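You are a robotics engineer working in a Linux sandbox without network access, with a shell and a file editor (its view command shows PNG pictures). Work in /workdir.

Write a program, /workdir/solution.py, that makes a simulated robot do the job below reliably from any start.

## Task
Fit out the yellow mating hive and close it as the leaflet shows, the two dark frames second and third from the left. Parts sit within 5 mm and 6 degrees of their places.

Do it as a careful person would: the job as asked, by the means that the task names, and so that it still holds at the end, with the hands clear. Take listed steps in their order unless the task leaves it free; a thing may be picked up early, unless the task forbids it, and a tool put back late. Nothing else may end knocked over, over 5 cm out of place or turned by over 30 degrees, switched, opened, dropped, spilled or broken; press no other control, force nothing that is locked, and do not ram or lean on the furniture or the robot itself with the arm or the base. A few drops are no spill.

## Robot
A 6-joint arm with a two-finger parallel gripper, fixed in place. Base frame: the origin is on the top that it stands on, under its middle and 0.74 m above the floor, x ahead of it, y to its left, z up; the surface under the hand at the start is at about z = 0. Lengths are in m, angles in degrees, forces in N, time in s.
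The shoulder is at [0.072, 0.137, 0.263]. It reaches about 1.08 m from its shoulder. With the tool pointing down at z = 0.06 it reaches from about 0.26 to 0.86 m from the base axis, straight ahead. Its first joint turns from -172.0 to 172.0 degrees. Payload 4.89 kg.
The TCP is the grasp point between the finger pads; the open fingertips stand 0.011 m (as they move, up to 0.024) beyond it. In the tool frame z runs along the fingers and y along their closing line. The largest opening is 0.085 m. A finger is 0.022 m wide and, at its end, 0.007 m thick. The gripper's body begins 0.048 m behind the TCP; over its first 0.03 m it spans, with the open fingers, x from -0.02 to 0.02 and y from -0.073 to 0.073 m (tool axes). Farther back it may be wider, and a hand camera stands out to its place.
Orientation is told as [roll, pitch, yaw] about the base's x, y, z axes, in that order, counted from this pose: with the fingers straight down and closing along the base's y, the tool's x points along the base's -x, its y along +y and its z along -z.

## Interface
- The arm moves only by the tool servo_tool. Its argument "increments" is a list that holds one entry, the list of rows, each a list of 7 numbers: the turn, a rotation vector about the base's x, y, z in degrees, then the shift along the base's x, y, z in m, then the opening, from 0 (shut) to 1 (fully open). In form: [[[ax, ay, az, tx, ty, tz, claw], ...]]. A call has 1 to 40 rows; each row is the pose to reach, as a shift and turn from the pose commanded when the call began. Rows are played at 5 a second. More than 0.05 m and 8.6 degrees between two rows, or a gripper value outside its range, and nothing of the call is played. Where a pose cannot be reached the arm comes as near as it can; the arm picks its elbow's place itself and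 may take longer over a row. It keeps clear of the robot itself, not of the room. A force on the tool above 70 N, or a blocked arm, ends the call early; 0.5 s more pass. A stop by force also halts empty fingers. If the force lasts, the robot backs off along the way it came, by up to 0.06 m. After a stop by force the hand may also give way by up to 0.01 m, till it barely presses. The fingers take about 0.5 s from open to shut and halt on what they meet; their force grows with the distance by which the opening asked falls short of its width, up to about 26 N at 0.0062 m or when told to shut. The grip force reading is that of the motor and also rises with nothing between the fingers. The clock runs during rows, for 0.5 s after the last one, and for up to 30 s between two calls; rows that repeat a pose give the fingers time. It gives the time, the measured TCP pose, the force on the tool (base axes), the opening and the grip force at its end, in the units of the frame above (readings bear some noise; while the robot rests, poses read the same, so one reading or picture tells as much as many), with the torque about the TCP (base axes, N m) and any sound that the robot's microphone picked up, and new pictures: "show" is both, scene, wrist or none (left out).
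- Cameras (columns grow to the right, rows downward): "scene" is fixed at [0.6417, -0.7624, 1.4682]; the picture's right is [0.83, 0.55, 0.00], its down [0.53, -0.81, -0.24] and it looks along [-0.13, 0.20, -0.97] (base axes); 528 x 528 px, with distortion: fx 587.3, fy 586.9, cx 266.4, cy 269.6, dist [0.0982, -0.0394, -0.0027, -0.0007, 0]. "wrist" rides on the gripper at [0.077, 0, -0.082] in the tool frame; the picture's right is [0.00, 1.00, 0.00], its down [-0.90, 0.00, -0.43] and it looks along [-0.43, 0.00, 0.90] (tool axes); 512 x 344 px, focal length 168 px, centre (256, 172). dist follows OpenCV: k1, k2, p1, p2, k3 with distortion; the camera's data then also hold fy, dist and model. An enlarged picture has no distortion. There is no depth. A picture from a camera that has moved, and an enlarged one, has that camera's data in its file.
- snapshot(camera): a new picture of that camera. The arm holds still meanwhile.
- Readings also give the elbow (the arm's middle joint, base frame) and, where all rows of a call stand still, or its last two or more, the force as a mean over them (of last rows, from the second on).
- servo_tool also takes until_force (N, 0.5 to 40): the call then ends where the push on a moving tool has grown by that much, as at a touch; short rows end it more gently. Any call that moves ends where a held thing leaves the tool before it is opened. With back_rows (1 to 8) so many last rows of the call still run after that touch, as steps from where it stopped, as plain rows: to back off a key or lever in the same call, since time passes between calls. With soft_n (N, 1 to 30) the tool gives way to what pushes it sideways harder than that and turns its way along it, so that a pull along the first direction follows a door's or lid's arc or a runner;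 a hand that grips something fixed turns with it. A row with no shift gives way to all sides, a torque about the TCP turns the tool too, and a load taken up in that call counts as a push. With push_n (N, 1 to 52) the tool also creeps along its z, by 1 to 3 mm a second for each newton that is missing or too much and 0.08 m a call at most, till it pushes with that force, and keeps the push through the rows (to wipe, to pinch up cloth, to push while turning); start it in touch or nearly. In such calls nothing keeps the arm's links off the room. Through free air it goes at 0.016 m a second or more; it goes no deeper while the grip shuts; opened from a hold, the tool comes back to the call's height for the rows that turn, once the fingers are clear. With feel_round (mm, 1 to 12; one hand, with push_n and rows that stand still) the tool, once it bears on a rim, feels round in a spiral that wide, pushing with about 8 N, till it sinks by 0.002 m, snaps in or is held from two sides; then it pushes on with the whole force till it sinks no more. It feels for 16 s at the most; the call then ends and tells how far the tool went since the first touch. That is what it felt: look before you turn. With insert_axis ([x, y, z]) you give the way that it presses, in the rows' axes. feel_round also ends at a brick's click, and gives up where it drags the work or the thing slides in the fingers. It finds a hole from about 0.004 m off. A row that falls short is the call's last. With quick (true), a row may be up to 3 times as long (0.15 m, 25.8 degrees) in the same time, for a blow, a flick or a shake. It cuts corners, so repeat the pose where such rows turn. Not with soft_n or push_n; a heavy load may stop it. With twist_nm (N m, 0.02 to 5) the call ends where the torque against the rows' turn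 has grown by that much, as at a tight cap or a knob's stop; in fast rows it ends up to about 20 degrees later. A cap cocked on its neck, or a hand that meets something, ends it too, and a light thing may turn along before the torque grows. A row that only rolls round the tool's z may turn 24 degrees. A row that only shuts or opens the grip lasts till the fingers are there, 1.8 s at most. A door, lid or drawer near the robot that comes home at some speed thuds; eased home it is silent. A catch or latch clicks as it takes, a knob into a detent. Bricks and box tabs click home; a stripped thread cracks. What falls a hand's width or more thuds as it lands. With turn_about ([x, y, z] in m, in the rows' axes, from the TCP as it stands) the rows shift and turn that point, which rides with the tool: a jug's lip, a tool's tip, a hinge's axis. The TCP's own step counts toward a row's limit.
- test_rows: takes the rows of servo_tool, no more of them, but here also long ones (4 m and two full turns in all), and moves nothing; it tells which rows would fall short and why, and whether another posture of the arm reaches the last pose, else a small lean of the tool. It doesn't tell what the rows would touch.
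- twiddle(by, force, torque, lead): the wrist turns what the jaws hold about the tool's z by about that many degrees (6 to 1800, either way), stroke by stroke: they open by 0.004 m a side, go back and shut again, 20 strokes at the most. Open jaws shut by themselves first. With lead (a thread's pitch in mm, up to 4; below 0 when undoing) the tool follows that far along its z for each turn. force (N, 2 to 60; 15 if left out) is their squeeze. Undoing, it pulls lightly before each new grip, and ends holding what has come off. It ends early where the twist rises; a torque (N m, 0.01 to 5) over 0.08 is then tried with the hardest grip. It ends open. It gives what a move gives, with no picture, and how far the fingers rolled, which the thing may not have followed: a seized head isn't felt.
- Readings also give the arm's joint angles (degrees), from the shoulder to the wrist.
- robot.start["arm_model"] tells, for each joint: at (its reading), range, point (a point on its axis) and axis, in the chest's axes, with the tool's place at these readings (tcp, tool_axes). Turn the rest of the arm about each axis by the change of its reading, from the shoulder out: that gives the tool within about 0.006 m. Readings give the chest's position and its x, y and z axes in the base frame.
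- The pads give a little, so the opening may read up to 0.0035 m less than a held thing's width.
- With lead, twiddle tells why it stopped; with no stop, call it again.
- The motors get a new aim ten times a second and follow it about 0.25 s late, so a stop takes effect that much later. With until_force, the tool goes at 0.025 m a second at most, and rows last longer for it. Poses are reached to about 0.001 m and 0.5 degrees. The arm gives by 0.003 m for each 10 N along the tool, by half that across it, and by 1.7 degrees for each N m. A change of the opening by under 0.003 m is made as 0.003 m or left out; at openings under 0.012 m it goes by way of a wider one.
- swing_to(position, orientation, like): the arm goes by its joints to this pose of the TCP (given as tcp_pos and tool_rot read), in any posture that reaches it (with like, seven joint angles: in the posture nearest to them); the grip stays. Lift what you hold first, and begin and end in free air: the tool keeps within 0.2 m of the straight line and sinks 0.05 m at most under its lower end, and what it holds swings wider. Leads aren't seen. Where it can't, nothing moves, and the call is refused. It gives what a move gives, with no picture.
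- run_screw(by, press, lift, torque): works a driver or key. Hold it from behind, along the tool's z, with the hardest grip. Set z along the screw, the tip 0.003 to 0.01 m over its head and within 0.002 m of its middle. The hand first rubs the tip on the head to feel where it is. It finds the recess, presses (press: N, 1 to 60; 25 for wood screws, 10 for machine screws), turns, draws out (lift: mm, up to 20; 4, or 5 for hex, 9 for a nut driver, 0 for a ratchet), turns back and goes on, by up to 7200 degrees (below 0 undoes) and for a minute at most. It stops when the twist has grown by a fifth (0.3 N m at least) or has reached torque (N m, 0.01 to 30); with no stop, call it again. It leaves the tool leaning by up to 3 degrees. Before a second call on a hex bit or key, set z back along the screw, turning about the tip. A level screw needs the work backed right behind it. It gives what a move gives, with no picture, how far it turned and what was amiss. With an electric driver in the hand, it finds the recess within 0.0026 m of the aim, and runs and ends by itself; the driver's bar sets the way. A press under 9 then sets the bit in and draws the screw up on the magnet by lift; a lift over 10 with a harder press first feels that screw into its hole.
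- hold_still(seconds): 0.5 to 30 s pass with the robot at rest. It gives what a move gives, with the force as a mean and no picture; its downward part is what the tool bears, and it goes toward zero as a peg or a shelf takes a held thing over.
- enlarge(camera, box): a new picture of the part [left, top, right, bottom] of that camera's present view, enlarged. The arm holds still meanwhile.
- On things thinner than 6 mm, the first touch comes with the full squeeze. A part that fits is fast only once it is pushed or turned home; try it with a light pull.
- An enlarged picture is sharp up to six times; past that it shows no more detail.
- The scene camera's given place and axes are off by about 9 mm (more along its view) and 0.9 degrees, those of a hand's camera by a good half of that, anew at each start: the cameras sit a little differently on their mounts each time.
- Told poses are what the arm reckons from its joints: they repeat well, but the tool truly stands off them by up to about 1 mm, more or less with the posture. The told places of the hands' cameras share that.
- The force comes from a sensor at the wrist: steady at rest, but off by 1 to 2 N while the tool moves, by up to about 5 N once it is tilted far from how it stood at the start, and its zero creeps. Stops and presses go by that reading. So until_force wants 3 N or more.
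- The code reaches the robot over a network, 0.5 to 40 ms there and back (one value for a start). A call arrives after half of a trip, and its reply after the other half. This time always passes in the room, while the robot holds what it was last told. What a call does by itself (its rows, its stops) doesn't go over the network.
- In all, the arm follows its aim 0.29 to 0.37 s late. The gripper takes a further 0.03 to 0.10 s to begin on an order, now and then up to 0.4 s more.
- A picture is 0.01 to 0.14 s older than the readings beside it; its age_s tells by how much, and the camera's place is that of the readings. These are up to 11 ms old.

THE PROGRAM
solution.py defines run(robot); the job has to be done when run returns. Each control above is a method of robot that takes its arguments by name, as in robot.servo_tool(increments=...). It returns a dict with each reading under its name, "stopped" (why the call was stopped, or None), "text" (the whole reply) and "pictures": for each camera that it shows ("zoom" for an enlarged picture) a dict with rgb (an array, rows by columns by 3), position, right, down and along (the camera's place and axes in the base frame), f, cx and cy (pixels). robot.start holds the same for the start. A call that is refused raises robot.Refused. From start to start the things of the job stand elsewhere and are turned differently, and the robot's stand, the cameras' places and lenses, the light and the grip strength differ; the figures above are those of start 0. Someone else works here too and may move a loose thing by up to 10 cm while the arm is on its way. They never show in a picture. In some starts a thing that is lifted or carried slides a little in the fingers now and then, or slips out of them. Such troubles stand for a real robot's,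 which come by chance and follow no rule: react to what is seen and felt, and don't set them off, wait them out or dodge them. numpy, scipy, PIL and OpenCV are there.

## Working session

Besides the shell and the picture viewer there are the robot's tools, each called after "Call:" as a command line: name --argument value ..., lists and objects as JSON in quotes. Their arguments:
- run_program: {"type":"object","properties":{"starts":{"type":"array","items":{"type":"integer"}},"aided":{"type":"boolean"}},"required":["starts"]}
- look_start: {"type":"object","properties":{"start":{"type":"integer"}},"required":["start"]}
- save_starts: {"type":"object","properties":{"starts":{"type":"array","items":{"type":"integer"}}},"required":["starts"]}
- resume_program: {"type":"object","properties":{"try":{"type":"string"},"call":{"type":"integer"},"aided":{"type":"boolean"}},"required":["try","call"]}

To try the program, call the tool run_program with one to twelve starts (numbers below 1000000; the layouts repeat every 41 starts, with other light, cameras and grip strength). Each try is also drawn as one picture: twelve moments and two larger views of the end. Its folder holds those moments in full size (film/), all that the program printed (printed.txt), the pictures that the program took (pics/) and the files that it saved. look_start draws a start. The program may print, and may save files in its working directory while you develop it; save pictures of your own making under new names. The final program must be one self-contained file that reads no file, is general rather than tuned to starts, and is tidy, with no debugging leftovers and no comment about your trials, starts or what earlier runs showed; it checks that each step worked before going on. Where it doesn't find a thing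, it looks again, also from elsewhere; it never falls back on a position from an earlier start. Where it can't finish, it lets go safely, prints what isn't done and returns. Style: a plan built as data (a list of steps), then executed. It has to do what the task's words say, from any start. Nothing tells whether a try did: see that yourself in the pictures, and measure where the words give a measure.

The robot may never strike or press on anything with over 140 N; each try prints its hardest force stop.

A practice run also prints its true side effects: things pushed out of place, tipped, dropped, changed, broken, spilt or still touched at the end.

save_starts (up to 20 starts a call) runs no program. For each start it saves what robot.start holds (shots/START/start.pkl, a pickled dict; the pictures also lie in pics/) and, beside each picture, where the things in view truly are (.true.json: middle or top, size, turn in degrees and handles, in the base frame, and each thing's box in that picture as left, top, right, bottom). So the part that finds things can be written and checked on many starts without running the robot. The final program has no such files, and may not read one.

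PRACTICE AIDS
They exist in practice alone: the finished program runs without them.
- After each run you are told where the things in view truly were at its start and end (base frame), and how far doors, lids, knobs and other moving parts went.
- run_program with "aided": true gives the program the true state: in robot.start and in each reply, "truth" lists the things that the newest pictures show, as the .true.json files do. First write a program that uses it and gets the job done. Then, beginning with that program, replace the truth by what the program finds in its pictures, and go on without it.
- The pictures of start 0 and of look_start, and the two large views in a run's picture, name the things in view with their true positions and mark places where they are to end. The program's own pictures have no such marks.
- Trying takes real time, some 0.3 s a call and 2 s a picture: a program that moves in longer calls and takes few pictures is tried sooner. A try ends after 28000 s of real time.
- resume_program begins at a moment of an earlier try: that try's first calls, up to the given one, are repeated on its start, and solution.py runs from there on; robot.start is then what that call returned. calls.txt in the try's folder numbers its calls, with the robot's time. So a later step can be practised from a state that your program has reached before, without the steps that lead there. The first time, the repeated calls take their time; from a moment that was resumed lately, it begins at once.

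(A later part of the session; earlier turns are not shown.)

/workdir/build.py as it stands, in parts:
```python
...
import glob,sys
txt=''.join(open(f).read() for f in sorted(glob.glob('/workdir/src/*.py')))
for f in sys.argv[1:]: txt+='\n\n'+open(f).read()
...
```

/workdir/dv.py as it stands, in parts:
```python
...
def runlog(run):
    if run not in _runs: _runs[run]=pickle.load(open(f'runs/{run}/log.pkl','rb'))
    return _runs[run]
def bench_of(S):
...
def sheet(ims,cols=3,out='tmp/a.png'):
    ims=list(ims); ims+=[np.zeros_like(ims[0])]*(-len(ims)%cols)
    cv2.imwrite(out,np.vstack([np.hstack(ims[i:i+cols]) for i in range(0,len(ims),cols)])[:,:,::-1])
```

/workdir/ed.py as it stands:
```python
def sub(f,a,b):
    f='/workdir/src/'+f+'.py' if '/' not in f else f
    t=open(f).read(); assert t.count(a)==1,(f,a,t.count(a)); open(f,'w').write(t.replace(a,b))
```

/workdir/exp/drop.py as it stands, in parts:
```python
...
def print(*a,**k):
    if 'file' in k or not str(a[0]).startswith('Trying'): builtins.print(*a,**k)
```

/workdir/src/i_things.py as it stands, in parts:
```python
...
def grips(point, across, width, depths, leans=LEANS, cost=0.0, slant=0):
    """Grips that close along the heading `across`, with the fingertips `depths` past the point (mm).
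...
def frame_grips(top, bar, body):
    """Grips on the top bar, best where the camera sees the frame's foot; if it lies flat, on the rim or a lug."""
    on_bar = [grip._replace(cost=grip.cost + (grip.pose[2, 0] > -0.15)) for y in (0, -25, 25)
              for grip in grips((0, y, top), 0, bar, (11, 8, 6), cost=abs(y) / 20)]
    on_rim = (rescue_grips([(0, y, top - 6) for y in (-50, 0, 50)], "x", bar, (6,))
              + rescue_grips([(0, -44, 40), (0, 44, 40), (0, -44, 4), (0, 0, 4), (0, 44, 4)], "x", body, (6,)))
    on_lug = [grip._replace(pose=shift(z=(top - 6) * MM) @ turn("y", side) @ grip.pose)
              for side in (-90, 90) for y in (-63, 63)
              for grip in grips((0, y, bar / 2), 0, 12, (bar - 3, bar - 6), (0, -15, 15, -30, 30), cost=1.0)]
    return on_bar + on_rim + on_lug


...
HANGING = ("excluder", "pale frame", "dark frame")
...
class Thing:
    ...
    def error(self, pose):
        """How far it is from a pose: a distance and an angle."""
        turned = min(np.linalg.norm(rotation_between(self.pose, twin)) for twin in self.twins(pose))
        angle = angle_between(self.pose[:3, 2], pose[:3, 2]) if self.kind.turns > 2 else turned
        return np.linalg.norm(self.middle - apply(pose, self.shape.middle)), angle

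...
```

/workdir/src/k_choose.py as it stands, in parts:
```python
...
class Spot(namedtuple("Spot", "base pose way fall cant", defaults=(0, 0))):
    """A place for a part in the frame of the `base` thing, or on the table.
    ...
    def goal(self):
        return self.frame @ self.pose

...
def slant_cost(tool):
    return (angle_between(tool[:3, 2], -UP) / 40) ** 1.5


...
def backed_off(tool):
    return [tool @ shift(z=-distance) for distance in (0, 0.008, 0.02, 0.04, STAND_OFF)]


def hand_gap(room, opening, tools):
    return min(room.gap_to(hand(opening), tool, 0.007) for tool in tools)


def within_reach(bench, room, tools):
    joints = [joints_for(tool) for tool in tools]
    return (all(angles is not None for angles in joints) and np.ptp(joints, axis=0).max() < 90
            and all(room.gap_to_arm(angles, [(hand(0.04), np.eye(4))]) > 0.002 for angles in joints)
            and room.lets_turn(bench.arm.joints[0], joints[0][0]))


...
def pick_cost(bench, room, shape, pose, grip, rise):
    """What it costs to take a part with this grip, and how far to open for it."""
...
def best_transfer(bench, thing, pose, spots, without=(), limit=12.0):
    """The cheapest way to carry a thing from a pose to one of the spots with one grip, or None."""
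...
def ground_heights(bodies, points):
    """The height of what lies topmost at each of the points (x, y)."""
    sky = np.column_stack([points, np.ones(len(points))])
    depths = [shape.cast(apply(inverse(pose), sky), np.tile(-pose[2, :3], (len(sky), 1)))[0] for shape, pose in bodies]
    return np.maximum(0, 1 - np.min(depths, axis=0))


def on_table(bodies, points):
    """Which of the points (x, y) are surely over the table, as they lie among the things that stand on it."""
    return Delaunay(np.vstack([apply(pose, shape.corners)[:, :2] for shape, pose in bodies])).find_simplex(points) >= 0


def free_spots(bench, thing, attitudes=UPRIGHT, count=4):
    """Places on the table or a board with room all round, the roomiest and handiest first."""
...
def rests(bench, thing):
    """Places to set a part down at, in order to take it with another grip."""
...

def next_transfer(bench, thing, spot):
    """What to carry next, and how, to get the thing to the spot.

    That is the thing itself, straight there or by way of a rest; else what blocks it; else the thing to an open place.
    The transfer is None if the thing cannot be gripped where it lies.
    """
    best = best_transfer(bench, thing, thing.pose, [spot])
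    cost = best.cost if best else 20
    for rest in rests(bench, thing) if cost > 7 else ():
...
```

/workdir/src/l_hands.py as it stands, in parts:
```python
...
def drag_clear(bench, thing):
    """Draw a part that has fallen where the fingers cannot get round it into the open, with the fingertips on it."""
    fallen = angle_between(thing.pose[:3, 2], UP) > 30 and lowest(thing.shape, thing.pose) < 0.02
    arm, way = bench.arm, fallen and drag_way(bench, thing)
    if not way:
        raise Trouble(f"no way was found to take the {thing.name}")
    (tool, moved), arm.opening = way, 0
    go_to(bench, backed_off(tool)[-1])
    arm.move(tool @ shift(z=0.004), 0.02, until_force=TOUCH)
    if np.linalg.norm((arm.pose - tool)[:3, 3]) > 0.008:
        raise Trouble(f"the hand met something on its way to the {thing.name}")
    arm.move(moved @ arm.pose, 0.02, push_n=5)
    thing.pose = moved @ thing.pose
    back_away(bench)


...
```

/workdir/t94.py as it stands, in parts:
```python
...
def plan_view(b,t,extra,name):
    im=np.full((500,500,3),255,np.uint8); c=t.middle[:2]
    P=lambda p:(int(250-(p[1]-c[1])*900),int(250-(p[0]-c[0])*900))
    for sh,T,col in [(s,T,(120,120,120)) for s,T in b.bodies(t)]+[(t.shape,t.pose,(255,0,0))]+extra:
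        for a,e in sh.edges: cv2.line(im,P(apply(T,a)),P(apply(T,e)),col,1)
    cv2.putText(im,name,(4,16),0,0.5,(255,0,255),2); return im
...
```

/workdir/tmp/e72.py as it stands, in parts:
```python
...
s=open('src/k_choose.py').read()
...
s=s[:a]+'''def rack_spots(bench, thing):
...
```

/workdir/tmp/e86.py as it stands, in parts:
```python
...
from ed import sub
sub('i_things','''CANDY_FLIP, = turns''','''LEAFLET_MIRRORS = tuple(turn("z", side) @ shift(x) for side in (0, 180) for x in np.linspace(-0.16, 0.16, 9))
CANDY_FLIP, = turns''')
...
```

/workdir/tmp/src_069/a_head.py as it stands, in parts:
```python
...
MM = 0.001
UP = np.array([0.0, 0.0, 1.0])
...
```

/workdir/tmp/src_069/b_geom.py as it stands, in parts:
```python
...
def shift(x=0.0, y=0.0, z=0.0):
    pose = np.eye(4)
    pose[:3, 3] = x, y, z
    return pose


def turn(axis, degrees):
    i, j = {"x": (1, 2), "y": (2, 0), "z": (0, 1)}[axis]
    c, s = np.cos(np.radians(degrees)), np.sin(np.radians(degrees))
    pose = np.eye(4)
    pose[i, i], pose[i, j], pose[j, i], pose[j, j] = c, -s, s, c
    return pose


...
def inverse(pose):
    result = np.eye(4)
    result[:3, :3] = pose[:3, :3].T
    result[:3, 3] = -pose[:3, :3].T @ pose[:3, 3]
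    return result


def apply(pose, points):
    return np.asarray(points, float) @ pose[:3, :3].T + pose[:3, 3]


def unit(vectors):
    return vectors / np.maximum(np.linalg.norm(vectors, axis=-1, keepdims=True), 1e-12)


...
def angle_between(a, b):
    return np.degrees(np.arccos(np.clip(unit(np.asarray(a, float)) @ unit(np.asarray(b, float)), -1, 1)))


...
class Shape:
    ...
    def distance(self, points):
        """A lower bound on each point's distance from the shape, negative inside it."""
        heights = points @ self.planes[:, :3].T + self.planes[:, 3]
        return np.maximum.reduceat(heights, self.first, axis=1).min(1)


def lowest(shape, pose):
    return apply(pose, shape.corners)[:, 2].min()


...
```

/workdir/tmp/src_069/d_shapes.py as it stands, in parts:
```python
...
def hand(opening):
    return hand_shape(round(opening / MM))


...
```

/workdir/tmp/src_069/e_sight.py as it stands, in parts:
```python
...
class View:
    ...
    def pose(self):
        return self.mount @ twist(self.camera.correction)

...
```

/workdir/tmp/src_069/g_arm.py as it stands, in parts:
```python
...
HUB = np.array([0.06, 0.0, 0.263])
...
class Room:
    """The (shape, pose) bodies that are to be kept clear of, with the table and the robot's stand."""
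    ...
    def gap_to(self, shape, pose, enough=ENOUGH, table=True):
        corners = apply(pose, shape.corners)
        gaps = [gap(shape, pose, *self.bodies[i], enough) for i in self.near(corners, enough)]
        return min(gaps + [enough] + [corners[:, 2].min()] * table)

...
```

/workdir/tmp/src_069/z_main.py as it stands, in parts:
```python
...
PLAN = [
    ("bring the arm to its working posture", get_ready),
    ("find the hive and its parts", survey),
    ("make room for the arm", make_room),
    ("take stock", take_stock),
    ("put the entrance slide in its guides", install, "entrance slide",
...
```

```bash
cd /workdir && grep -h -E "transfer (excluder|pale frame|dark frame) to hive" runs/03[5-9]_*/log.txt runs/04[06-9]_*/log.txt runs/05*/log.txt runs/068*/log.txt | sed -E 's/.*transfer (\w+).* cost ([0-9.]+) .*/\1 \2/' | python -c "
import sys,collections,numpy as np
d=collections.defaultdict(list)
for l in sys.stdin: a,b=l.split(); d[a].append(float(b))
for k,v in d.items(): print(k,len(v),np.percentile(v,[50,90,97,100]))"
cat > tmp/e88.py <<'E'
import sys; sys.path.insert(0,'/workdir')
from ed import sub
sub('i_things','''    """Grips on the top bar, best where the camera sees the frame's foot; if it lies flat, on the rim or a lug."""
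    on_bar = [grip._replace(cost=grip.cost + (grip.pose[2, 0] > -0.15)) for y in (0, -25, 25)
              for grip in grips((0, y, top), 0, bar, (11, 8, 6), cost=abs(y) / 20)]
''','''    """Grips on the top bar, best where the camera sees the frame's foot; if it lies flat, on the rim or a lug.

    The shallow grips are for a frame that hangs high between two notches, too close to its neighbours for the fingers.
    """
    on_bar = [grip._replace(cost=grip.cost + (grip.pose[2, 0] > -0.15)) for y in (0, -25, 25)
              for grip in grips((0, y, top), 0, bar, (11, 8, 6), cost=abs(y) / 20)]
    shallow = grips((0, 0, top), 0, bar, (4.5, 3), (0,), cost=6.5)
''')
sub('i_things','return on_bar + on_rim + on_lug','return on_bar + shallow + on_rim + on_lug')
t=open('/workdir/src/k_choose.py').read()
a=t.index('def next_transfer(')
t=t[:a]+'''def can_be_gripped(bench, room, thing, pose):
    """Whether a thing in this pose can be taken from above."""
    return any(pick_cost(bench, room, thing.shape, pose, grip, 0.11)[0] < 2
               for grip in thing.kind.grips if slant_cost(pose @ grip.pose) < 1)


def drag_way(bench, thing):
    """Where to press the shut fingers on a fallen part, and the shift that draws it into the open; or None."""
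    if angle_between(thing.pose[:3, 2], UP) < 30 or lowest(thing.shape, thing.pose) > 0.02:
        return None
    bodies, middle = bench.bodies(thing), thing.middle[:2]
    room, outline = Room(bodies), apply(thing.pose, thing.shape.wire)[:, :2]
    tall = KDTree(np.vstack([wire[wire[:, 2] > 0.03, :2] for wire in room.wires]))
    least = min(0.002, room.gap_to(thing.shape, thing.pose, table=False)) - 0.003

    def merit(step):
        cramped = max(0, 0.36 - np.linalg.norm(middle + step - HUB[:2]))
        return min(tall.query(outline + step)[0].min(), 0.06) - 0.1 * np.linalg.norm(step) - 0.3 * cramped

    def slides(step):
        return all(room.gap_to(thing.shape, shift(*share * step) @ thing.pose, table=False) > least
                   for share in np.linspace(0.1, 1, 10))

    steps = np.array([apply(turn("z", azimuth), (length, 0, 0))[:2]
                      for azimuth in range(0, 360, 15) for length in (0.025, 0.05, 0.08, 0.12, 0.16)])
    steps = sorted(filter(slides, steps[on_table(bodies, middle + steps)]), key=merit, reverse=True)
    freeing = (step for step in steps if can_be_gripped(bench, room, thing, shift(*step) @ thing.pose))
    for step in itertools.chain(freeing, (step for step in steps if merit(step) > merit(0 * step) + 0.005)):
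        point = middle + 0.2 * thing.shape.radius * unit(step)
        top = np.append(point, ground_heights([(thing.shape, thing.pose)], [point]))
        for lean, across in itertools.product((0, -20, 20), range(0, 180, 20)):
            for tool, _, _ in grips(top / MM, across, 0, (0,), (lean,)):
                tools = backed_off(tool)[::-2] + [shift(*share * step) @ tool for share in np.linspace(0, 1, 7)]
                if within_reach(bench, room, tools[::3]) and hand_gap(room, 0, tools) > 0.003:
                    return tool, shift(*step)
    return None


def next_transfer(bench, thing, spot):
    """What to carry next, and how, to get the thing to the spot.

    That is the thing itself, straight there or by way of a rest; else what blocks it; else the thing to an open place.
    The transfer is None if the thing has to be dragged first.
    """
    best = best_transfer(bench, thing, thing.pose, [spot])
    cost = best.cost if best else 20
    for rest in rests(bench, thing) if cost > 7 else ():
        second = best_transfer(bench, thing, rest.goal, [spot], limit=min(10, cost - 2))
        first = second and best_transfer(bench, thing, thing.pose, [rest], limit=min(12, cost - second.cost - 1))
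        if first:
            best, cost = first, first.cost + second.cost
            if cost < 9:
                break
    if best or (thing.name in HANGING and not can_be_gripped(bench, Room(bench.bodies(thing)), thing, thing.pose)
                and drag_way(bench, thing)):
        return thing, best
    places = np.array([thing.middle, spot.goal[:3, 3]])

    def apart(other, pose):
        return np.linalg.norm(apply(pose, other.shape.middle) - places, axis=1).min()

    loose = [other for other in bench.loose() if other is not thing]
    nearest = sorted(loose, key=lambda other: other.shape.distance(apply(inverse(other.pose), places)).min())[:3]
    for count, other in enumerate(nearest, 1):
        if best_transfer(bench, thing, thing.pose, [spot, *rests(bench, thing)[:8]], nearest[:count]):
            elsewhere = [rest for rest in rests(bench, other) if other.error(rest.goal)[0] > 0.04
                         and apart(other, rest.goal) > apart(other, other.pose) + 0.035]
            aside = best_transfer(bench, other, other.pose, elsewhere)
            if aside:
                return other, aside
    for attitudes in (thing.kind.lying, (thing.pose,)):
        best = best_transfer(bench, thing, thing.pose, free_spots(bench, thing, attitudes, 2))
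        if best:
            break
    return thing, best
'''
open('/workdir/src/k_choose.py','w').write(t)
sub('l_hands','''    fallen = angle_between(thing.pose[:3, 2], UP) > 30 and lowest(thing.shape, thing.pose) < 0.02
    arm, way = bench.arm, fallen and drag_way(bench, thing)
    if not way:''','''    arm, way = bench.arm, drag_way(bench, thing)
    if way is None:''')
sub('l_hands','push_n=5','push_n=7')
E
python tmp/e88.py; python build.py; cat > t95.py <<'E'
from dv import *
import dv
exec(open('t94.py').read().split('ims=[]')[0])
ims=[]
for run,i,name in (('072_start3',106,'pale frame'),('072_start3',110,'pale frame'),('072_start14',81,'pale frame'),('072_start25',33,'excluder'),('072_start25',63,'excluder'),('072_start25',139,'dark frame'),('072_start12',37,'excluder'),('041_start133',72,'excluder'),('042_start146',127,'pale frame')):
    L=runlog(run)[0]; b=bench_of(L[i+1]['state']); S=L[i+1]['state']
    t=b.things[S['called'][-1]]
    st=[s for s in PLAN if len(s)>2 and s[2]==t.name][0]; t.spot=Spot(b.first(st[3]),*st[4:])
    if t.name=='dark frame' and 0: pass
    t0=time.time(); c,tr=next_transfer(b,t,t.spot); print(run,t.name,t.middle,'->',c.name,tr and (round(tr.cost,1),tr.spot.way is t.spot.way,tr.grip.pose[:3,3]*1e3,tr.spot.goal[:3,3]),'%.0fs'%(time.time()-t0),flush=True)
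    ex=[]
    if not tr:
        t0=time.time(); w=drag_way(b,t); print('   drag',w and (w[0][:3,3],w[1][:2,3]),'%.0fs'%(time.time()-t0),flush=True)
        if w: ex=[(t.shape,w[1]@t.pose,(0,160,0)),(hand(0),w[0],(0,0,255))]
    ims.append(plan_view(b,t,ex,run))
    if ex:
        t.pose=w[1]@t.pose; c,tr=next_transfer(b,t,t.spot); print('   then',c.name,tr and round(tr.cost,1))
sheet(ims,3,'tmp/b.png')
E
python t95.py
```

```text
excluder 40 [3.2   3.8   4.083 4.1  ]
dark 70 [1.2 2.4 2.7 3.9]
pale 99 [2.2   4.3   4.936 6.2  ]
2149 lines
072_start3 pale frame [0.269 0.017 0.008] -> pale frame None 27s
   drag (array([0.284, 0.026, 0.034]), array([0.08 , 0.139])) 0s
   then pale frame 5.0
072_start3 pale frame [0.281 0.028 0.007] -> pale frame None 22s
   drag (array([0.294, 0.035, 0.033]), array([0.08 , 0.139])) 0s
   then pale frame 5.2
072_start14 pale frame [ 0.591 -0.184  0.012] -> pale frame None 47s
   drag (array([ 0.605, -0.188,  0.039]), array([ 0.077, -0.021])) 1s
   then pale frame 5.1
072_start25 excluder [ 0.332 -0.196  0.062] -> excluder (np.float64(8.5), True, array([ -0.   ,   0.   , 114.291]), array([ 0.599, -0.024,  0.017])) 6s
072_start25 excluder [ 0.334 -0.195  0.062] -> excluder (np.float64(8.3), True, array([ -0.   ,   0.   , 114.291]), array([ 0.599, -0.024,  0.017])) 6s
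072_start25 dark frame [ 0.361 -0.172  0.065] -> dark frame (np.float64(8.0), True, array([ -0.   ,   0.   , 108.221]), array([0.565, 0.093, 0.023])) 7s
072_start12 excluder [ 0.299 -0.238  0.062] -> excluder (np.float64(8.5), True, array([ -0.   ,   0.   , 115.791]), array([ 0.652, -0.047,  0.017])) 5s
041_start133 excluder [ 0.546 -0.171  0.034] -> excluder None 12s
   drag None 2s
042_start146 pale frame [ 0.682 -0.204  0.039] -> pale frame None 133s
   drag (array([ 0.682, -0.219,  0.05 ]), array([-0.   , -0.025])) 1s
   then pale frame 4.3
```

```bash
cd /workdir && ls && wc -l solution.py && ls src tmp | head -100
```

```text
build.py
dev.py
dv.py
ed.py
ev.sh
ev2.sh
exp
inner.py
inner2.py
lg.sh
lgn.sh
lib.py
m1.py
m10.py
m2.py
m3.py
m4.py
m5.py
m6.py
m7.py
m8.py
m9.py
mfit.py
mk.sh
mock.py
mock2.py
mock2_lib.py
mock3.py
mont.py
pics
plainv.py
postures.py
rel.sh
resume.py
roofm.py
runs
shots
solution.py
src
start0
t1.py
t10.py
t11.py
t12.py
t13.py
t14.py
t15.py
t16.py
t17.py
t18.py
t19.py
t2.py
t20.py
t21.py
t22.py
t23.py
t24.py
t25.py
t26.py
t27.py
t28.py
t29.py
t3.py
t30.py
t31.py
t32.py
t33.py
t34.py
t35.py
t36.py
t37.py
t38.py
t39.py
t4.py
t40.py
t41.py
t42.py
t43.py
t44.py
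t45.py
t46.py
t47.py
t48.py
t49.py
t5.py
t50.py
t51.py
t52.py
t53.py
t54.py
t55.py
t56.py
t57.py
t58.py
t59.py
t6.py
t60.py
t61.py
t62.py
t63.py
t64.py
t65.py
t66.py
t67.py
t68.py
t69.py
t7.py
t70.py
t71.py
t8.py
t80.py
t81.py
t82.py
t9.py
t90.py
t91.py
t92.py
t93.py
t94.py
t95.py
tmp
unused.py
v1.py
v2.py
v3.py
v4.py
v5.py
v6.py
v7.py
vw.py
vw2.py
2149 solution.py
src:
a_head.py
b_geom.py
c_colours.py
d_shapes.py
e_sight.py
f_search.py
g_arm.py
h_bench.py
i_things.py
j_find.py
k_choose.py
l_hands.py
m_leaflet.py
z_main.py

tmp:
B.pkl
D.pkl
E0.pkl
E1.pkl
R.pkl
T16.npy
X.pkl
a.png
a1.png
a2.png
a3.png
b.png
c.png
col_023_start20.pkl
col_028_start25.pkl
col_028_start5.pkl
col_031_start53.pkl
col_031_start55.pkl
col_031_start56.pkl
cols.pkl
corr007.pkl
dbg.py
e1.py
e2.py
e3.py
e4.py
e5.py
e6.py
e60.py
e61.py
e62.py
e63.py
e64.py
e65.py
e66.py
e67.py
e68.py
e69.py
e7.py
e70.py
e71.py
e72.py
e73.py
e74.py
e75.py
e76.py
e77.py
e78.py
e79.py
e8.py
e80.py
e81.py
e82.py
e83.py
e84.py
e85.py
e86.py
e87.py
e88.py
e9.py
furn.pkl
h.py
l_24.png
l_29.png
l_402.png
l_414.png
l_48.png
lf1.txt
lf2.txt
m1.txt
m2.txt
o0.txt
o1.txt
plain_runs.txt
pr.txt
prof
r1.txt
res.py
roofm.py
solution_043.py
solution_055.py
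solution_069.py
src_039
```

```bash
cd /workdir && cat build.py && python unused.py; awk 'length>120' solution.py | head; ls runs | tail -8; ps aux | grep python | head
```

```text
# build.py [tail.py ...]: src modules (+ dev tails) -> solution.py
import glob,sys
txt=''.join(open(f).read() for f in sorted(glob.glob('/workdir/src/*.py')))
for f in sys.argv[1:]: txt+='\n\n'+open(f).read()
open('/workdir/solution.py','w').write(txt); compile(txt,'solution.py','exec'); print(txt.count('\n'),'lines')
unused local search score
undefined []
071_start12
071_start14
071_start25
071_start3
072_start12
072_start14
072_start25
072_start3
agent    11564  0.0  0.0   4320  2692 ?        S    21:11   0:00 grep python
```

```bash
cd /workdir && cp solution.py tmp/solution_073.py && rm -rf tmp/src_073 && cp -r src tmp/src_073 && wc -l src/* && cat src/a_head.py src/z_main.py
```

```text
    26 src/a_head.py
   167 src/b_geom.py
    50 src/c_colours.py
   123 src/d_shapes.py
   189 src/e_sight.py
    92 src/f_search.py
   235 src/g_arm.py
   132 src/h_bench.py
   137 src/i_things.py
   261 src/j_find.py
   270 src/k_choose.py
   299 src/l_hands.py
   106 src/m_leaflet.py
    62 src/z_main.py
  2149 total
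"""Fit out the mating hive and close it, in the order of the leaflet.

Every part is found with the wrist camera, by matching a solid model to the colours and edges
in the pictures. Grasps are chosen with a model of the arm and hand, and parts are set down by
feel. PLAN, at the end of the file, lists the steps. Lengths are in m and angles in degrees,
but the solid models are written in mm.
"""
import contextlib
import copy
import itertools
from collections import namedtuple
from functools import cached_property, lru_cache

import cv2
import numpy as np
from scipy.linalg import block_diag
from scipy.ndimage import distance_transform_edt, maximum_filter, minimum_filter
from scipy.spatial import ConvexHull, Delaunay, KDTree
from scipy.spatial.transform import Rotation, Slerp

MM = 0.001
UP = np.array([0.0, 0.0, 1.0])


class Trouble(Exception):
    """A step did not go as it should."""


# ---------------------------------------------------------------- the plan

def hang(name, notch):
    return install, name, "hive", at(notch, 0, RIM_Z - KINDS[name].shape.solids[0][:, 2].min() / MM), [(0, 0, 100)], 4


# Each step: what it does, the function, and its arguments. A part's place is given as the thing that
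# takes it, the pose in that thing's frame and the way there; see Spot.
PLAN = [
    ("bring the arm to its working posture", get_ready),
    ("find the hive and its parts", survey),
    ("make room for the arm", make_room),
    ("take stock", take_stock),
    ("put the entrance slide in its guides", install, "entrance slide",
     "hive", at(ENTRANCE_X, -63.6, FLOOR_Z), [(0, -12, 100), (0, -10, 48), (0, -0.4, 42)], 14),
    ("stand the feeder at the right end", install, "feeder",
     "hive", at(FEEDER_X, 0, FLOOR_Z), [(0, 0, 118)]),
    ("put a candy block in the feeder's front half", install, "candy block",
     "feeder", at(0.5, -26, 4), [(0, 0, 115)], 6, -3.3),
    ("put a candy block in the feeder's back half", install, "candy block",
     "feeder", at(0.5, 26, 4), [(0, 0, 115)], 6, -3.3),
    ("see that the feeder has kept its place", inspect),
    ("hang the excluder beside the feeder", *hang("excluder", EXCLUDER_NOTCH)),
    ("hang a dark frame second from the left", *hang("dark frame", NOTCHES[1])),
    ("hang a dark frame third from the left", *hang("dark frame", NOTCHES[2])),
    ("hang a pale frame first from the left", *hang("pale frame", NOTCHES[0])),
    ("hang a pale frame fourth from the left", *hang("pale frame", NOTCHES[3])),
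    ("hang a pale frame fifth from the left", *hang("pale frame", NOTCHES[4])),
    ("lay the crown board on, its big hole over the feeder", install, "crown board",
     "hive", at(0, 0, LEDGE_Z + 0.7), [(0, 0, 25)]),
    ("put the cork in the big hole", install, "cork",
     "crown board", at(BIG_HOLE_X, 0, 2), [(0, 0, 18)]),
    ("hang the queen cage in the small hole", install, "queen cage",
     "crown board", at(SMALL_HOLE_X, 0, -36), [(0, 0, 54)]),
    ("put the roof on", install, "roof",
     "hive", at(0, 0, 98.5), [(0, 0, 65)]),
    ("see that the roof lies flat", check_roof),
]
TIDY_UP = [
    ("put down what is still held", recover),
    ("put the leaflet back", restore_leaflet),
    ("take the hand clear", stand_clear),
]


def execute(bench, steps):
    """Take the steps in their order, up to one that fails."""
    for number, (_, action, *arguments) in enumerate(steps):
        try:
            action(bench, *arguments)
        except Exception as trouble:
            print(f"Stopped: {trouble}. Not done: {'; '.join(step[0] for step in steps[number:])}.")
            return False
    return True


def run(robot):
    bench = Bench(robot)
    if all([execute(bench, PLAN)] + [execute(bench, [step]) for step in TIDY_UP]):
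        print("The hive is fitted out and closed.")
```

```bash
cd /workdir && grep -n "score" src/f_search.py | head -20; cat src/l_hands.py
```

```text
59:        scores = np.zeros((len(yaws), 2 * inner + 1, 2 * inner + 1), np.float32)
60:        for score, yaw in zip(scores, yaws):
63:                score += image[i:i + 2 * inner + 1, j:j + 2 * inner + 1]
64:        highest = maximum_filter(scores, (7, 9, 9), mode=("wrap", "nearest", "nearest"))
65:        found += [(scores[k, i, j], shift(xs[i + margin], ys[j + margin], floor) @ turn("z", yaws[k]) @ pose)
66:                  for k, i, j in np.argwhere((scores == highest) & (scores > 0.06))]


# ---------------------------------------------------------------- taking and setting down

TOUCH = 4.0
# Where a part catches: shifts in mm, across and along the closing line, and a swing about it.
NUDGES = [(0, 0, 0), (0, 0, 0), (2.5, 0, 0), (-2.5, 0, 0), (0, 0, 4), (0, 0, -4), (0, 2, 0), (0, -2, 0)]


def go_to(bench, tool):
    joints = joints_for(tool)
    if joints is None or not bench.travel(joints):
        raise Trouble("no free way was found for the arm")


def holds(bench, width):
    return max(width - 0.005, 0.001) < bench.arm.width < width + 0.003


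def confirm(bench, thing):
    """See that a part is still in its place. One picture does not outweigh two close looks that agree."""
    planned, seen_twice = thing.pose, thing.doubted is not None and thing.is_at(thing.doubted, 4)
    thing.doubted = None
    if not (recognise(bench, thing, [bench.picture(thing.corners(0.03))]) and thing.is_at(planned, 6)):
        if not seen_twice:
            thing.doubted = planned
            raise Trouble(f"the {thing.name} is not where it was")
        thing.pose = planned


def take(bench, thing, transfer):
    """Look once more from just above, reach in by feel, shut the fingers and lift."""
    arm, grip, planned = bench.arm, transfer.grip, thing.pose
    arm.opening = transfer.opening
    thing.tried_grips.append((planned @ grip.pose)[:3, 2])
    go_to(bench, backed_off(planned @ grip.pose)[-1])
    confirm(bench, thing)
    tool = nearest_twin(thing, thing.pose, planned) @ grip.pose
    stopped = arm.follow(backed_off(tool)[::-4], 0.022, until_force=TOUCH)
    if stopped and np.linalg.norm((arm.pose - tool)[:3, 3]) > 0.003:
        raise Trouble(f"the hand met something on its way to the {thing.name}")
    arm.set_fingers(0)
    if not holds(bench, grip.width):
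        raise Trouble(f"the fingers missed the {thing.name}")
    bench.load, bench.load_pose, bench.load_width = thing, inverse(grip.pose), grip.width
    if arm.move(shift(z=transfer.rise) @ arm.pose, 0.022, until_force=12) or not holds(bench, grip.width):
        raise Trouble(f"the {thing.name} did not come up")


def nearest_twin(thing, pose, like):
    """The pose, turned as near to `like` as the thing's symmetry allows."""
    if thing.kind.turns > 2:
        return pose @ turn("z", heading((inverse(pose) @ like)[:3, 0]))
    return min(thing.twins(pose), key=lambda twin: np.linalg.norm(rotation_between(twin, like)))


def study_load(bench, views):
    """See how the part sits between the fingers. It may have slid down, and the lopsided slide may have swung."""
    tool, load = bench.arm.pose, bench.load
    leeway = (0.3, 0.3, 0.6, 0.1, 1.0 if load.shape is SLIDE else 0.1, 0.1)
    best, *slid = [fit(load.shape, shift(z=-sag) @ tool @ bench.load_pose, views, leeway, 0.002, bench.bodies(), tool)
                   for sag in (0, 0.004, 0.008)]
    best = preferred(best, best_of(slid), 1.1)
    if best.quality > 0.3 * load.kind.plain:
        bench.load_pose = inverse(tool) @ best.pose


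def line_up(bench, spot):
    """Hold the load over the spot, and see both in the same pictures."""
    arm, load = bench.arm, bench.load
    for _ in range(4):
        hover = spot.poses()[0] @ inverse(bench.load_pose)
        go_to(bench, vantage(bench, hover, spot.base))
        here = apply(arm.pose @ bench.load_pose, load.shape.corners)
        views = [bench.picture(np.vstack([here, apply(spot.goal, load.shape.corners)]))]
        if spot.base is not None:
            views.append(bench.picture(bench.hive.corners(0.01)))
        study_load(bench, views)
        if spot.base is not None:
            if not recognise(bench, bench.hive, views):
                raise Trouble("the hive is not where it was")
            if spot.base is not bench.hive:
                spot.base.pose = judge(bench, spot.base, spot.base.pose, views, 0.002).pose
        better = spot.poses()[0] @ inverse(bench.load_pose)
        if np.linalg.norm((better - hover)[:3, 3]) < 0.006 and np.linalg.norm(rotation_between(better, hover)) < 4:
            return
    raise Trouble(f"the {load.name} could not be lined up")


def vantage(bench, hover, base):
    """The hover pose, or one beside it if the load would hide the hive."""
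    if base is None or bench.load.shape.radius < 0.1 or joints_for(hover) is None:
        return hover
    room, rim = Room(bench.bodies()), apply(bench.hive.pose, HIVE.wire[HIVE.wire[:, 2] > 0.09][::5])
    options = [shift(*apply(turn("z", azimuth), (aside, 0, 0.05))) @ hover
               for aside in (0.12, 0.16, 0.2, 0.25) for azimuth in range(0, 360, 30)]
    options.sort(key=lambda tool: np.linalg.norm((tool - hover)[:3, 3]) - min(bench.sight_of(rim, tool), 0.7) / 2)
    return next((tool for tool in options if joints_for(tool) is not None
                 and np.abs(joints_for(tool) - joints_for(hover)).max() < 60
                 and room.lets_turn(bench.arm.joints[0], joints_for(tool)[0])
                 and room.clearance(joints_for(tool), bench.carried()) > 0.02), hover)


def set_down(bench, transfer, nudges=NUDGES):
    """Lower the load by feel till it sits on its spot; where it catches, lift it and line it up anew."""
    arm, thing, spot = bench.arm, bench.load, transfer.spot
    for across, along, swing in nudges:
        line_up(bench, spot)
        grip = Grip(inverse(bench.load_pose), bench.load_width, 0)
        cost, drop = place_cost(bench, Room(bench.bodies()), grip, spot)
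        if cost == np.inf and np.linalg.norm((grip.pose - transfer.grip.pose)[:3, 3]) > 0.003:
            raise Trouble(f"the {thing.name} has shifted too far in the hand")
        drop = drop if cost < np.inf else transfer.drop
        tools = [pose @ grip.pose @ turn("y", swing) for pose in spot.poses(drop)]
        aside = apply(turn("z", heading(tools[-1][:3, 1]) - 90), (across, along, 0)) * MM
        tools = [shift(*aside) @ tool for tool in tools[:-1]] + [shift(*aside / 2) @ tools[-1]]
        if np.linalg.norm((arm.pose - tools[0])[:3, 3]) > 0.012:
            go_to(bench, tools[0])
        stopped = (arm.follow([*tools[:-1], shift(z=0.006) @ tools[-1]], 0.012, until_force=TOUCH)
                   or arm.move(shift(z=0 if drop else -0.003) @ tools[-1], 0.006, until_force=TOUCH))
        if not holds(bench, bench.load_width):
            raise Trouble(f"the {thing.name} slipped out")
        leeway = 0.003 + (spot.fall * MM - drop if spot.base is None else 0)
        if not stopped or arm.pose[2, 3] - tools[-1][2, 3] < leeway:
            let_go(bench)
            thing.pose = spot.goal
            return
        arm.follow([tool for tool in tools[::-1] if tool[2, 3] > arm.pose[2, 3]] or tools[:1], 0.03)
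    raise Trouble(f"the {thing.name} would not go into its place")


def let_go(bench):
    """Open the fingers and draw back. A finger under a frame's lug first slides off its end, so as not to drag it."""
    arm, thing, tool = bench.arm, bench.load, inverse(bench.load_pose)
    thing.pose, bench.load = arm.pose @ bench.load_pose, None
    arm.set_fingers(bench.load_width + LET_GO)
    if thing.name in HANGING and abs(tool[2, 1]) > 0.9 and thing.pose[2, 2] > 0.5:
        arm.move(shift(*np.copysign(0.018, tool[1, 3]) * thing.pose[:3, 1]) @ arm.pose, 0.015, until_force=TOUCH)
    back_away(bench)


def back_away(bench):
    """Draw the hand back along its fingers, or upward where that is out of reach."""
    arm = bench.arm
    ways = [backed_off(arm.pose)[-1], shift(z=STAND_OFF) @ arm.pose, shift(z=STAND_OFF / 2) @ arm.pose]
    arm.move(next((tool for tool in ways if joints_for(tool) is not None), arm.pose), 0.025, until_force=8)


def drag_clear(bench, thing):
    """Draw a part that has fallen where the fingers cannot get round it into the open, with the fingertips on it."""
    arm, way = bench.arm, drag_way(bench, thing)
    if way is None:
        raise Trouble(f"no way was found to take the {thing.name}")
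    (tool, moved), arm.opening = way, 0
    go_to(bench, backed_off(tool)[-1])
    arm.move(tool @ shift(z=0.004), 0.02, until_force=TOUCH)
    if np.linalg.norm((arm.pose - tool)[:3, 3]) > 0.008:
        raise Trouble(f"the hand met something on its way to the {thing.name}")
    arm.move(moved @ arm.pose, 0.02, push_n=7)
    thing.pose = moved @ thing.pose
    back_away(bench)


def put_aside(bench):
    """Set the load down where it came from or at another safe place; failing that, lower it by feel where it is."""
    arm, thing = bench.arm, bench.load
    room, grip = Room(bench.bodies()), Grip(inverse(bench.load_pose), bench.load_width, 0)
    spots = rests(bench, thing) + free_spots(bench, thing, thing.kind.lying, 2)
    if lowest(thing.shape, thing.pose) < thing.kind.floor + 0.015:
        spots.insert(0, Spot(None, thing.pose, [(0, 0, 100)]))
    rated = ((spot, *place_cost(bench, room, grip, spot)) for spot in spots)
    for spot, cost, drop in itertools.islice((option for option in rated if option[1] < 6), 3):
        with contextlib.suppress(Trouble):
            return set_down(bench, Transfer(cost, grip, None, None, spot, drop), NUDGES[:2])
        if not holds(bench, bench.load_width):
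            return None
    arm.move(shift(z=-lowest(thing.shape, arm.pose @ bench.load_pose)) @ arm.pose, 0.015, until_force=TOUCH)
    return let_go(bench)


def recover(bench):
    """After trouble: put down what is still held, note where it fell if it is not, and get the hand clear."""
    arm = bench.arm
    if bench.load is not None and holds(bench, bench.load_width):
        put_aside(bench)
    if bench.load is not None:
        thing, pose = bench.load, arm.pose @ bench.load_pose
        thing.pose, bench.load = shift(z=thing.kind.floor - lowest(thing.shape, pose)) @ pose, None
    elif arm.opening < arm.width:
        arm.set_fingers(arm.width + LET_GO)
    if Room(bench.bodies()).clearance(arm.joints, bench.carried()) < 0.02:
        back_away(bench)


def sits_well(bench, thing, tolerance):
    """Check in the pictures that a part that was let go is on its spot, within so many mm and degrees."""
    spot, views = thing.spot, [bench.picture(thing.corners(0.03))]
    for last in (False, True):
        match = right_way_round(bench, thing, judge(bench, thing, spot.goal, views, 0.004, level=True), views)
        thing.pose = match.pose
        distance, angle = thing.error(spot.goal)
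        if match.quality > (0.4 if last else 0.65) and distance < tolerance * MM and angle < tolerance + 1:
            return True
        if not last:
            views += bench.look_at(np.vstack([thing.corners(), bench.hive.corners()]), 2, bench.things, views)
            recognise(bench, bench.hive, views[1:])
    return False


def look_hive_over(bench):
    """A feeder or crown board that has been knocked out of its place counts as loose again, with what it holds."""
    views = locate(bench, bench.hive, 3)
    for taker in [thing for thing in bench.riders(bench.hive) if thing.name in TAKERS][:1]:
        if recognise(bench, taker, views, span=0.04):
            if taker.is_at(taker.spot.goal, 5):
                bench.seat(taker)
            else:
                print(f"The {taker.name} has been knocked out of its place.")
                bench.unseat([thing for thing in bench.called if taker in (thing, thing.spot.base)])


def advance(bench, thing, tolerance):
    """Make one move that brings a part nearer to its spot, and seat it once it is there."""
    if thing.error(thing.spot.goal)[0] < 0.006 and sits_well(bench, thing, tolerance):
        bench.seat(thing)
        return
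    carried, transfer = next_transfer(bench, thing, thing.spot)
    if transfer is None:
        drag_clear(bench, thing)
        return
    if carried is not thing:
        locate(bench, carried)
    take(bench, carried, transfer)
    set_down(bench, transfer)
    if carried is thing and transfer.spot.way is thing.spot.way and sits_well(bench, thing, 4):
        bench.seat(thing)


def uncover(bench, roof):
    """Take the roof off the hive and set it down where it first lay, or at another free place."""
    spots = [Spot(None, roof.home, [(0, 0, 25)], 2)] + rests(bench, roof)
    transfer = next(filter(None, (best_transfer(bench, roof, roof.pose, [spot]) for spot in spots)), None)
    if transfer is None:
        raise Trouble("no way was found to take the roof off")
    take(bench, roof, transfer)
    set_down(bench, transfer)


def fit_in(bench):
    """Bring the parts that are due to their spots, trying again after trouble."""
    troubles, tries = [], itertools.count()
    while bench.due():
        if next(tries) == 16:
            raise Trouble(f"the {bench.due()[0].name} does not stay in its place")
        try:
            if troubles:
                look_hive_over(bench)
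                look_round(bench, bench.due()[-1])
            for thing in bench.due()[::-1]:
                locate(bench, thing, 2 + (thing.shape is SLIDE))
                if thing.shape is ROOF and len(bench.due()) > 1 and thing.error(thing.spot.goal)[0] < 0.08:
                    uncover(bench, thing)
            advance(bench, bench.due()[0], min(6, 4 + len(troubles)))
        except Trouble as trouble:
            recover(bench)
            troubles.append(str(trouble))
            if troubles.count(str(trouble)) == 4:
                raise
            print(f"Trying again: {trouble}.")


def install(bench, name, base, *place):
    """Bring the handiest part of that name to its place."""
    spot = Spot(bench.first(base), *place)
    loose = [thing for thing in bench.loose() if thing.name == name]
    costs = [getattr(len(loose) > 1 and best_transfer(bench, one, one.pose, [spot]), "cost", np.inf) for one in loose]
    bench.called.append(loose[np.argmin(costs)])
    bench.called[-1].spot = spot
    fit_in(bench)


def inspect(bench):
    look_hive_over(bench)
    fit_in(bench)


def check_roof(bench):
    """A cork or cage that has left its hole holds one end of the roof up; then all three are put in place anew."""
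    roof = bench.first("roof")
    for last in (False, False, True):
        views = locate(bench, roof, 3)
        pose = fit(ROOF, roof.pose, views, (3, 3, 3, 1.5, 1.5, 3), 0.004, bench.bodies(roof)).pose
        if abs(pose[2, 0]) < 0.01:
            return
        if last:
            raise Trouble("the roof does not lie flat")
        print("Trying again: the roof does not lie flat.")
        bench.unseat([roof, bench.first("cork"), bench.first("queen cage")])
        fit_in(bench)
```

Call:
run_program --starts '[24071,25189,26293,27407,28513,29629]' --aided false

```text
start 24071: the program ran to its end; ended at 972 s after 374 calls; force stops 0; side effects: none; picture: runs/073_start24071/film.png
truly, at the start (base frame, m): mating hive body middle [0.633, -0.046, 0.059], turned 62.0 degrees; pale wax frame middle [0.24, -0.287, 0.06], turned 43.0 degrees; dark comb frame middle [0.373, -0.165, 0.06], turned 43.0 degrees; dark comb frame middle [0.273, -0.257, 0.06], turned 43.0 degrees; pale wax frame middle [0.339, -0.196, 0.06], turned 43.0 degrees; pale wax frame middle [0.406, -0.135, 0.06], turned 43.0 degrees; bee candy block middle [0.764, 0.26, 0.053], turned 23.0 degrees; bee candy block middle [0.788, 0.181, 0.053], turned 45.0 degrees; entrance slide middle [0.815, 0.3, 0.033], turned -41.0 degrees; hive feeder middle [0.713, 0.157, 0.056], turned 45.0 degrees; queen excluder middle [0.306, -0.226, 0.057], turned 43.0 degrees; crown board middle [0.921, 0.106, 0.019], turned 45.0 degrees; queen cage middle [0.809, 0.125, 0.037], turned 78.0 degrees; feed hole cork middle [0.733, 0.333, 0.011], turned -78.0 degrees; hive roof middle [0.441, -0.34, 0.039], turned 43.0 degrees; feeder board middle [0.851, 0.175, 0.027], turned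 45.0 degrees
truly, at the end (base frame, m): mating hive body middle [0.634, -0.044, 0.059], turned 62.0 degrees; entrance slide middle [0.67, -0.103, 0.038], turned 62.0 degrees; hive roof middle [0.619, -0.034, 0.131], turned 62.0 degrees
The hive is fitted out and closed.

start 25189: the program ran to its end; ended at 947 s after 368 calls; force stops 0; side effects: none; picture: runs/073_start25189/film.png
truly, at the start (base frame, m): mating hive body middle [0.646, 0.009, 0.059], turned -116.0 degrees; pale wax frame middle [0.264, -0.229, 0.06], turned 47.0 degrees; dark comb frame middle [0.386, -0.097, 0.06], turned 47.0 degrees; dark comb frame middle [0.295, -0.196, 0.06], turned 47.0 degrees; pale wax frame middle [0.356, -0.13, 0.06], turned 47.0 degrees; pale wax frame middle [0.417, -0.063, 0.06], turned 47.0 degrees; bee candy block middle [0.817, 0.218, 0.053], turned -97.0 degrees; bee candy block middle [0.8, 0.316, 0.053], turned 46.0 degrees; entrance slide middle [0.794, 0.415, 0.009], turned -148.0 degrees; hive feeder middle [0.728, 0.205, 0.056], turned 24.0 degrees; queen excluder middle [0.325, -0.163, 0.057], turned 47.0 degrees; crown board middle [0.914, 0.182, 0.019], turned 45.0 degrees; queen cage middle [0.655, 0.281, 0.037], turned -55.0 degrees; feed hole cork middle [0.649, 0.386, 0.011], turned 67.0 degrees; hive roof middle [0.469, -0.265, 0.039], turned 47.0 degrees; feeder board middle [0.845, 0.251, 0.027], turned 45.0 degrees
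truly, at the end (base frame, m): mating hive body middle [0.646, 0.008, 0.059], turned -117.0 degrees; entrance slide middle [0.609, 0.067, 0.039], turned -117.0 degrees; hive roof middle [0.664, 0.001, 0.131], turned 63.0 degrees
The hive is fitted out and closed.

start 26293: the program ran to its end; ended at 986 s after 393 calls; force stops 0; side effects: none; picture: runs/073_start26293/film.png
truly, at the start (base frame, m): mating hive body middle [0.605, -0.009, 0.059], turned -58.0 degrees; pale wax frame middle [0.257, -0.281, 0.06], turned 45.0 degrees; dark comb frame middle [0.384, -0.153, 0.06], turned 45.0 degrees; dark comb frame middle [0.289, -0.249, 0.06], turned 45.0 degrees; pale wax frame middle [0.352, -0.185, 0.06], turned 45.0 degrees; pale wax frame middle [0.416, -0.121, 0.06], turned 45.0 degrees; bee candy block middle [0.756, 0.116, 0.053], turned 163.0 degrees; bee candy block middle [0.787, 0.246, 0.053], turned -19.0 degrees; entrance slide middle [0.827, 0.168, 0.014], turned 30.0 degrees; hive feeder middle [0.688, 0.177, 0.056], turned 40.0 degrees; queen excluder middle [0.32, -0.217, 0.057], turned 45.0 degrees; crown board middle [0.89, 0.109, 0.019], turned 40.0 degrees; queen cage middle [0.836, 0.268, 0.037], turned -99.0 degrees; feed hole cork middle [0.846, 0.341, 0.019], turned -4.0 degrees; hive roof middle [0.443, -0.377, 0.038], turned 51.0 degrees; frame board middle [0.4, -0.265, 0.049], turned 45.0 degrees
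truly, at the end (base frame, m): mating hive body middle [0.608, -0.013, 0.059], turned -58.0 degrees; entrance slide middle [0.539, -0.015, 0.039], turned -58.0 degrees; hive roof middle [0.624, -0.004, 0.131], turned 122.0 degrees
Trying again: the candy block did not come up.
Trying again: the arm was stopped on its way (stopped in row 32: the held thing left the tool; the commanded pose is now the measured one).
The hive is fitted out and closed.

start 27407: the program ran to its end; ended at 965 s after 377 calls; force stops 0; side effects: none; picture: runs/073_start27407/film.png
truly, at the start (base frame, m): mating hive body middle [0.588, -0.096, 0.059], turned 153.0 degrees; pale wax frame middle [0.222, -0.315, 0.06], turned 46.0 degrees; dark comb frame middle [0.348, -0.186, 0.06], turned 46.0 degrees; dark comb frame middle [0.254, -0.283, 0.06], turned 46.0 degrees; pale wax frame middle [0.317, -0.218, 0.06], turned 46.0 degrees; pale wax frame middle [0.38, -0.154, 0.06], turned 46.0 degrees; bee candy block middle [0.8, 0.129, 0.053], turned 56.0 degrees; bee candy block middle [0.81, 0.248, 0.053], turned -5.0 degrees; entrance slide middle [0.712, 0.229, 0.014], turned 117.0 degrees; hive feeder middle [0.645, 0.168, 0.056], turned -139.0 degrees; queen excluder middle [0.285, -0.251, 0.057], turned 46.0 degrees; crown board middle [0.879, 0.076, 0.019], turned 45.0 degrees; queen cage middle [0.783, 0.202, 0.037], turned -154.0 degrees; feed hole cork middle [0.644, 0.314, 0.011], turned -167.0 degrees; hive roof middle [0.468, -0.362, 0.038], turned 46.0 degrees; feeder board middle [0.81, 0.145, 0.027], turned 45.0 degrees
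truly, at the end (base frame, m): mating hive body middle [0.586, -0.096, 0.059], turned 153.0 degrees; entrance slide middle [0.645, -0.058, 0.039], turned 153.0 degrees; hive roof middle [0.577, -0.112, 0.131], turned 153.0 degrees
Trying again: the arm was stopped on its way (stopped in row 5: the held thing left the tool; the commanded pose is now the measured one).
The hive is fitted out and closed.

start 28513: the program ran to its end; ended at 939 s after 372 calls; force stops 0; side effects: none; picture: runs/073_start28513/film.png
truly, at the start (base frame, m): mating hive body middle [0.605, -0.1, 0.059], turned -85.0 degrees; pale wax frame middle [0.206, -0.329, 0.06], turned 44.0 degrees; dark comb frame middle [0.336, -0.204, 0.06], turned 44.0 degrees; dark comb frame middle [0.239, -0.298, 0.06], turned 44.0 degrees; pale wax frame middle [0.304, -0.235, 0.06], turned 44.0 degrees; pale wax frame middle [0.369, -0.173, 0.06], turned 44.0 degrees; bee candy block middle [0.771, 0.107, 0.053], turned -135.0 degrees; bee candy block middle [0.735, 0.192, 0.053], turned 94.0 degrees; entrance slide middle [0.786, 0.294, 0.014], turned 57.0 degrees; hive feeder middle [0.696, 0.093, 0.056], turned -119.0 degrees; queen excluder middle [0.271, -0.267, 0.057], turned 44.0 degrees; crown board middle [0.879, 0.076, 0.019], turned 45.0 degrees; queen cage middle [0.813, 0.231, 0.037], turned 160.0 degrees; feed hole cork middle [0.603, 0.249, 0.011], turned -3.0 degrees; hive roof middle [0.382, -0.403, 0.039], turned 53.0 degrees; blue t-shirt middle [0.553, 0.587, 0.037], its own corners (two of the hem, then the upper outer ends) [[0.595, 0.607, 0.005], [0.559, 0.565, 0.005], [0.496, 0.504, 0.005], [0.548, 0.656, 0.005]], the middle of its top edge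 [0.53, 0.567, 0.061], 19% lying open
truly, at the end (base frame, m): mating hive body middle [0.605, -0.101, 0.059], turned -86.0 degrees; entrance slide middle [0.543, -0.071, 0.039], turned -86.0 degrees; hive roof middle [0.624, -0.099, 0.131], turned 95.0 degrees
The hive is fitted out and closed.

start 29629: the program ran to its end; ended at 862 s after 333 calls; force stops 0; side effects: none; picture: runs/073_start29629/film.png
truly, at the start (base frame, m): mating hive body middle [0.6, 0.037, 0.059], turned 111.0 degrees; pale wax frame middle [0.293, -0.238, 0.06], turned 41.0 degrees; dark comb frame middle [0.429, -0.12, 0.06], turned 41.0 degrees; dark comb frame middle [0.327, -0.208, 0.06], turned 41.0 degrees; pale wax frame middle [0.395, -0.15, 0.06], turned 41.0 degrees; pale wax frame middle [0.463, -0.091, 0.06], turned 41.0 degrees; bee candy block middle [0.819, 0.231, 0.053], turned -127.0 degrees; bee candy block middle [0.854, 0.273, 0.053], turned 58.0 degrees; entrance slide middle [0.931, 0.263, 0.014], turned -68.0 degrees; hive feeder middle [0.751, 0.16, 0.056], turned 29.0 degrees; queen excluder middle [0.361, -0.179, 0.057], turned 41.0 degrees; crown board middle [0.95, 0.147, 0.019], turned 45.0 degrees; queen cage middle [0.894, 0.319, 0.037], turned -101.0 degrees; feed hole cork middle [0.669, 0.334, 0.011], turned 42.0 degrees; hive roof middle [0.429, -0.349, 0.039], turned -136.0 degrees; mating hive leaflet middle [0.373, 0.328, 0.133], turned 56.0 degrees
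truly, at the end (base frame, m): mating hive body middle [0.601, 0.038, 0.059], turned 111.0 degrees; entrance slide middle [0.67, 0.027, 0.039], turned 111.0 degrees; hive roof middle [0.583, 0.032, 0.131], turned -68.0 degrees
The hive is fitted out and closed.
```

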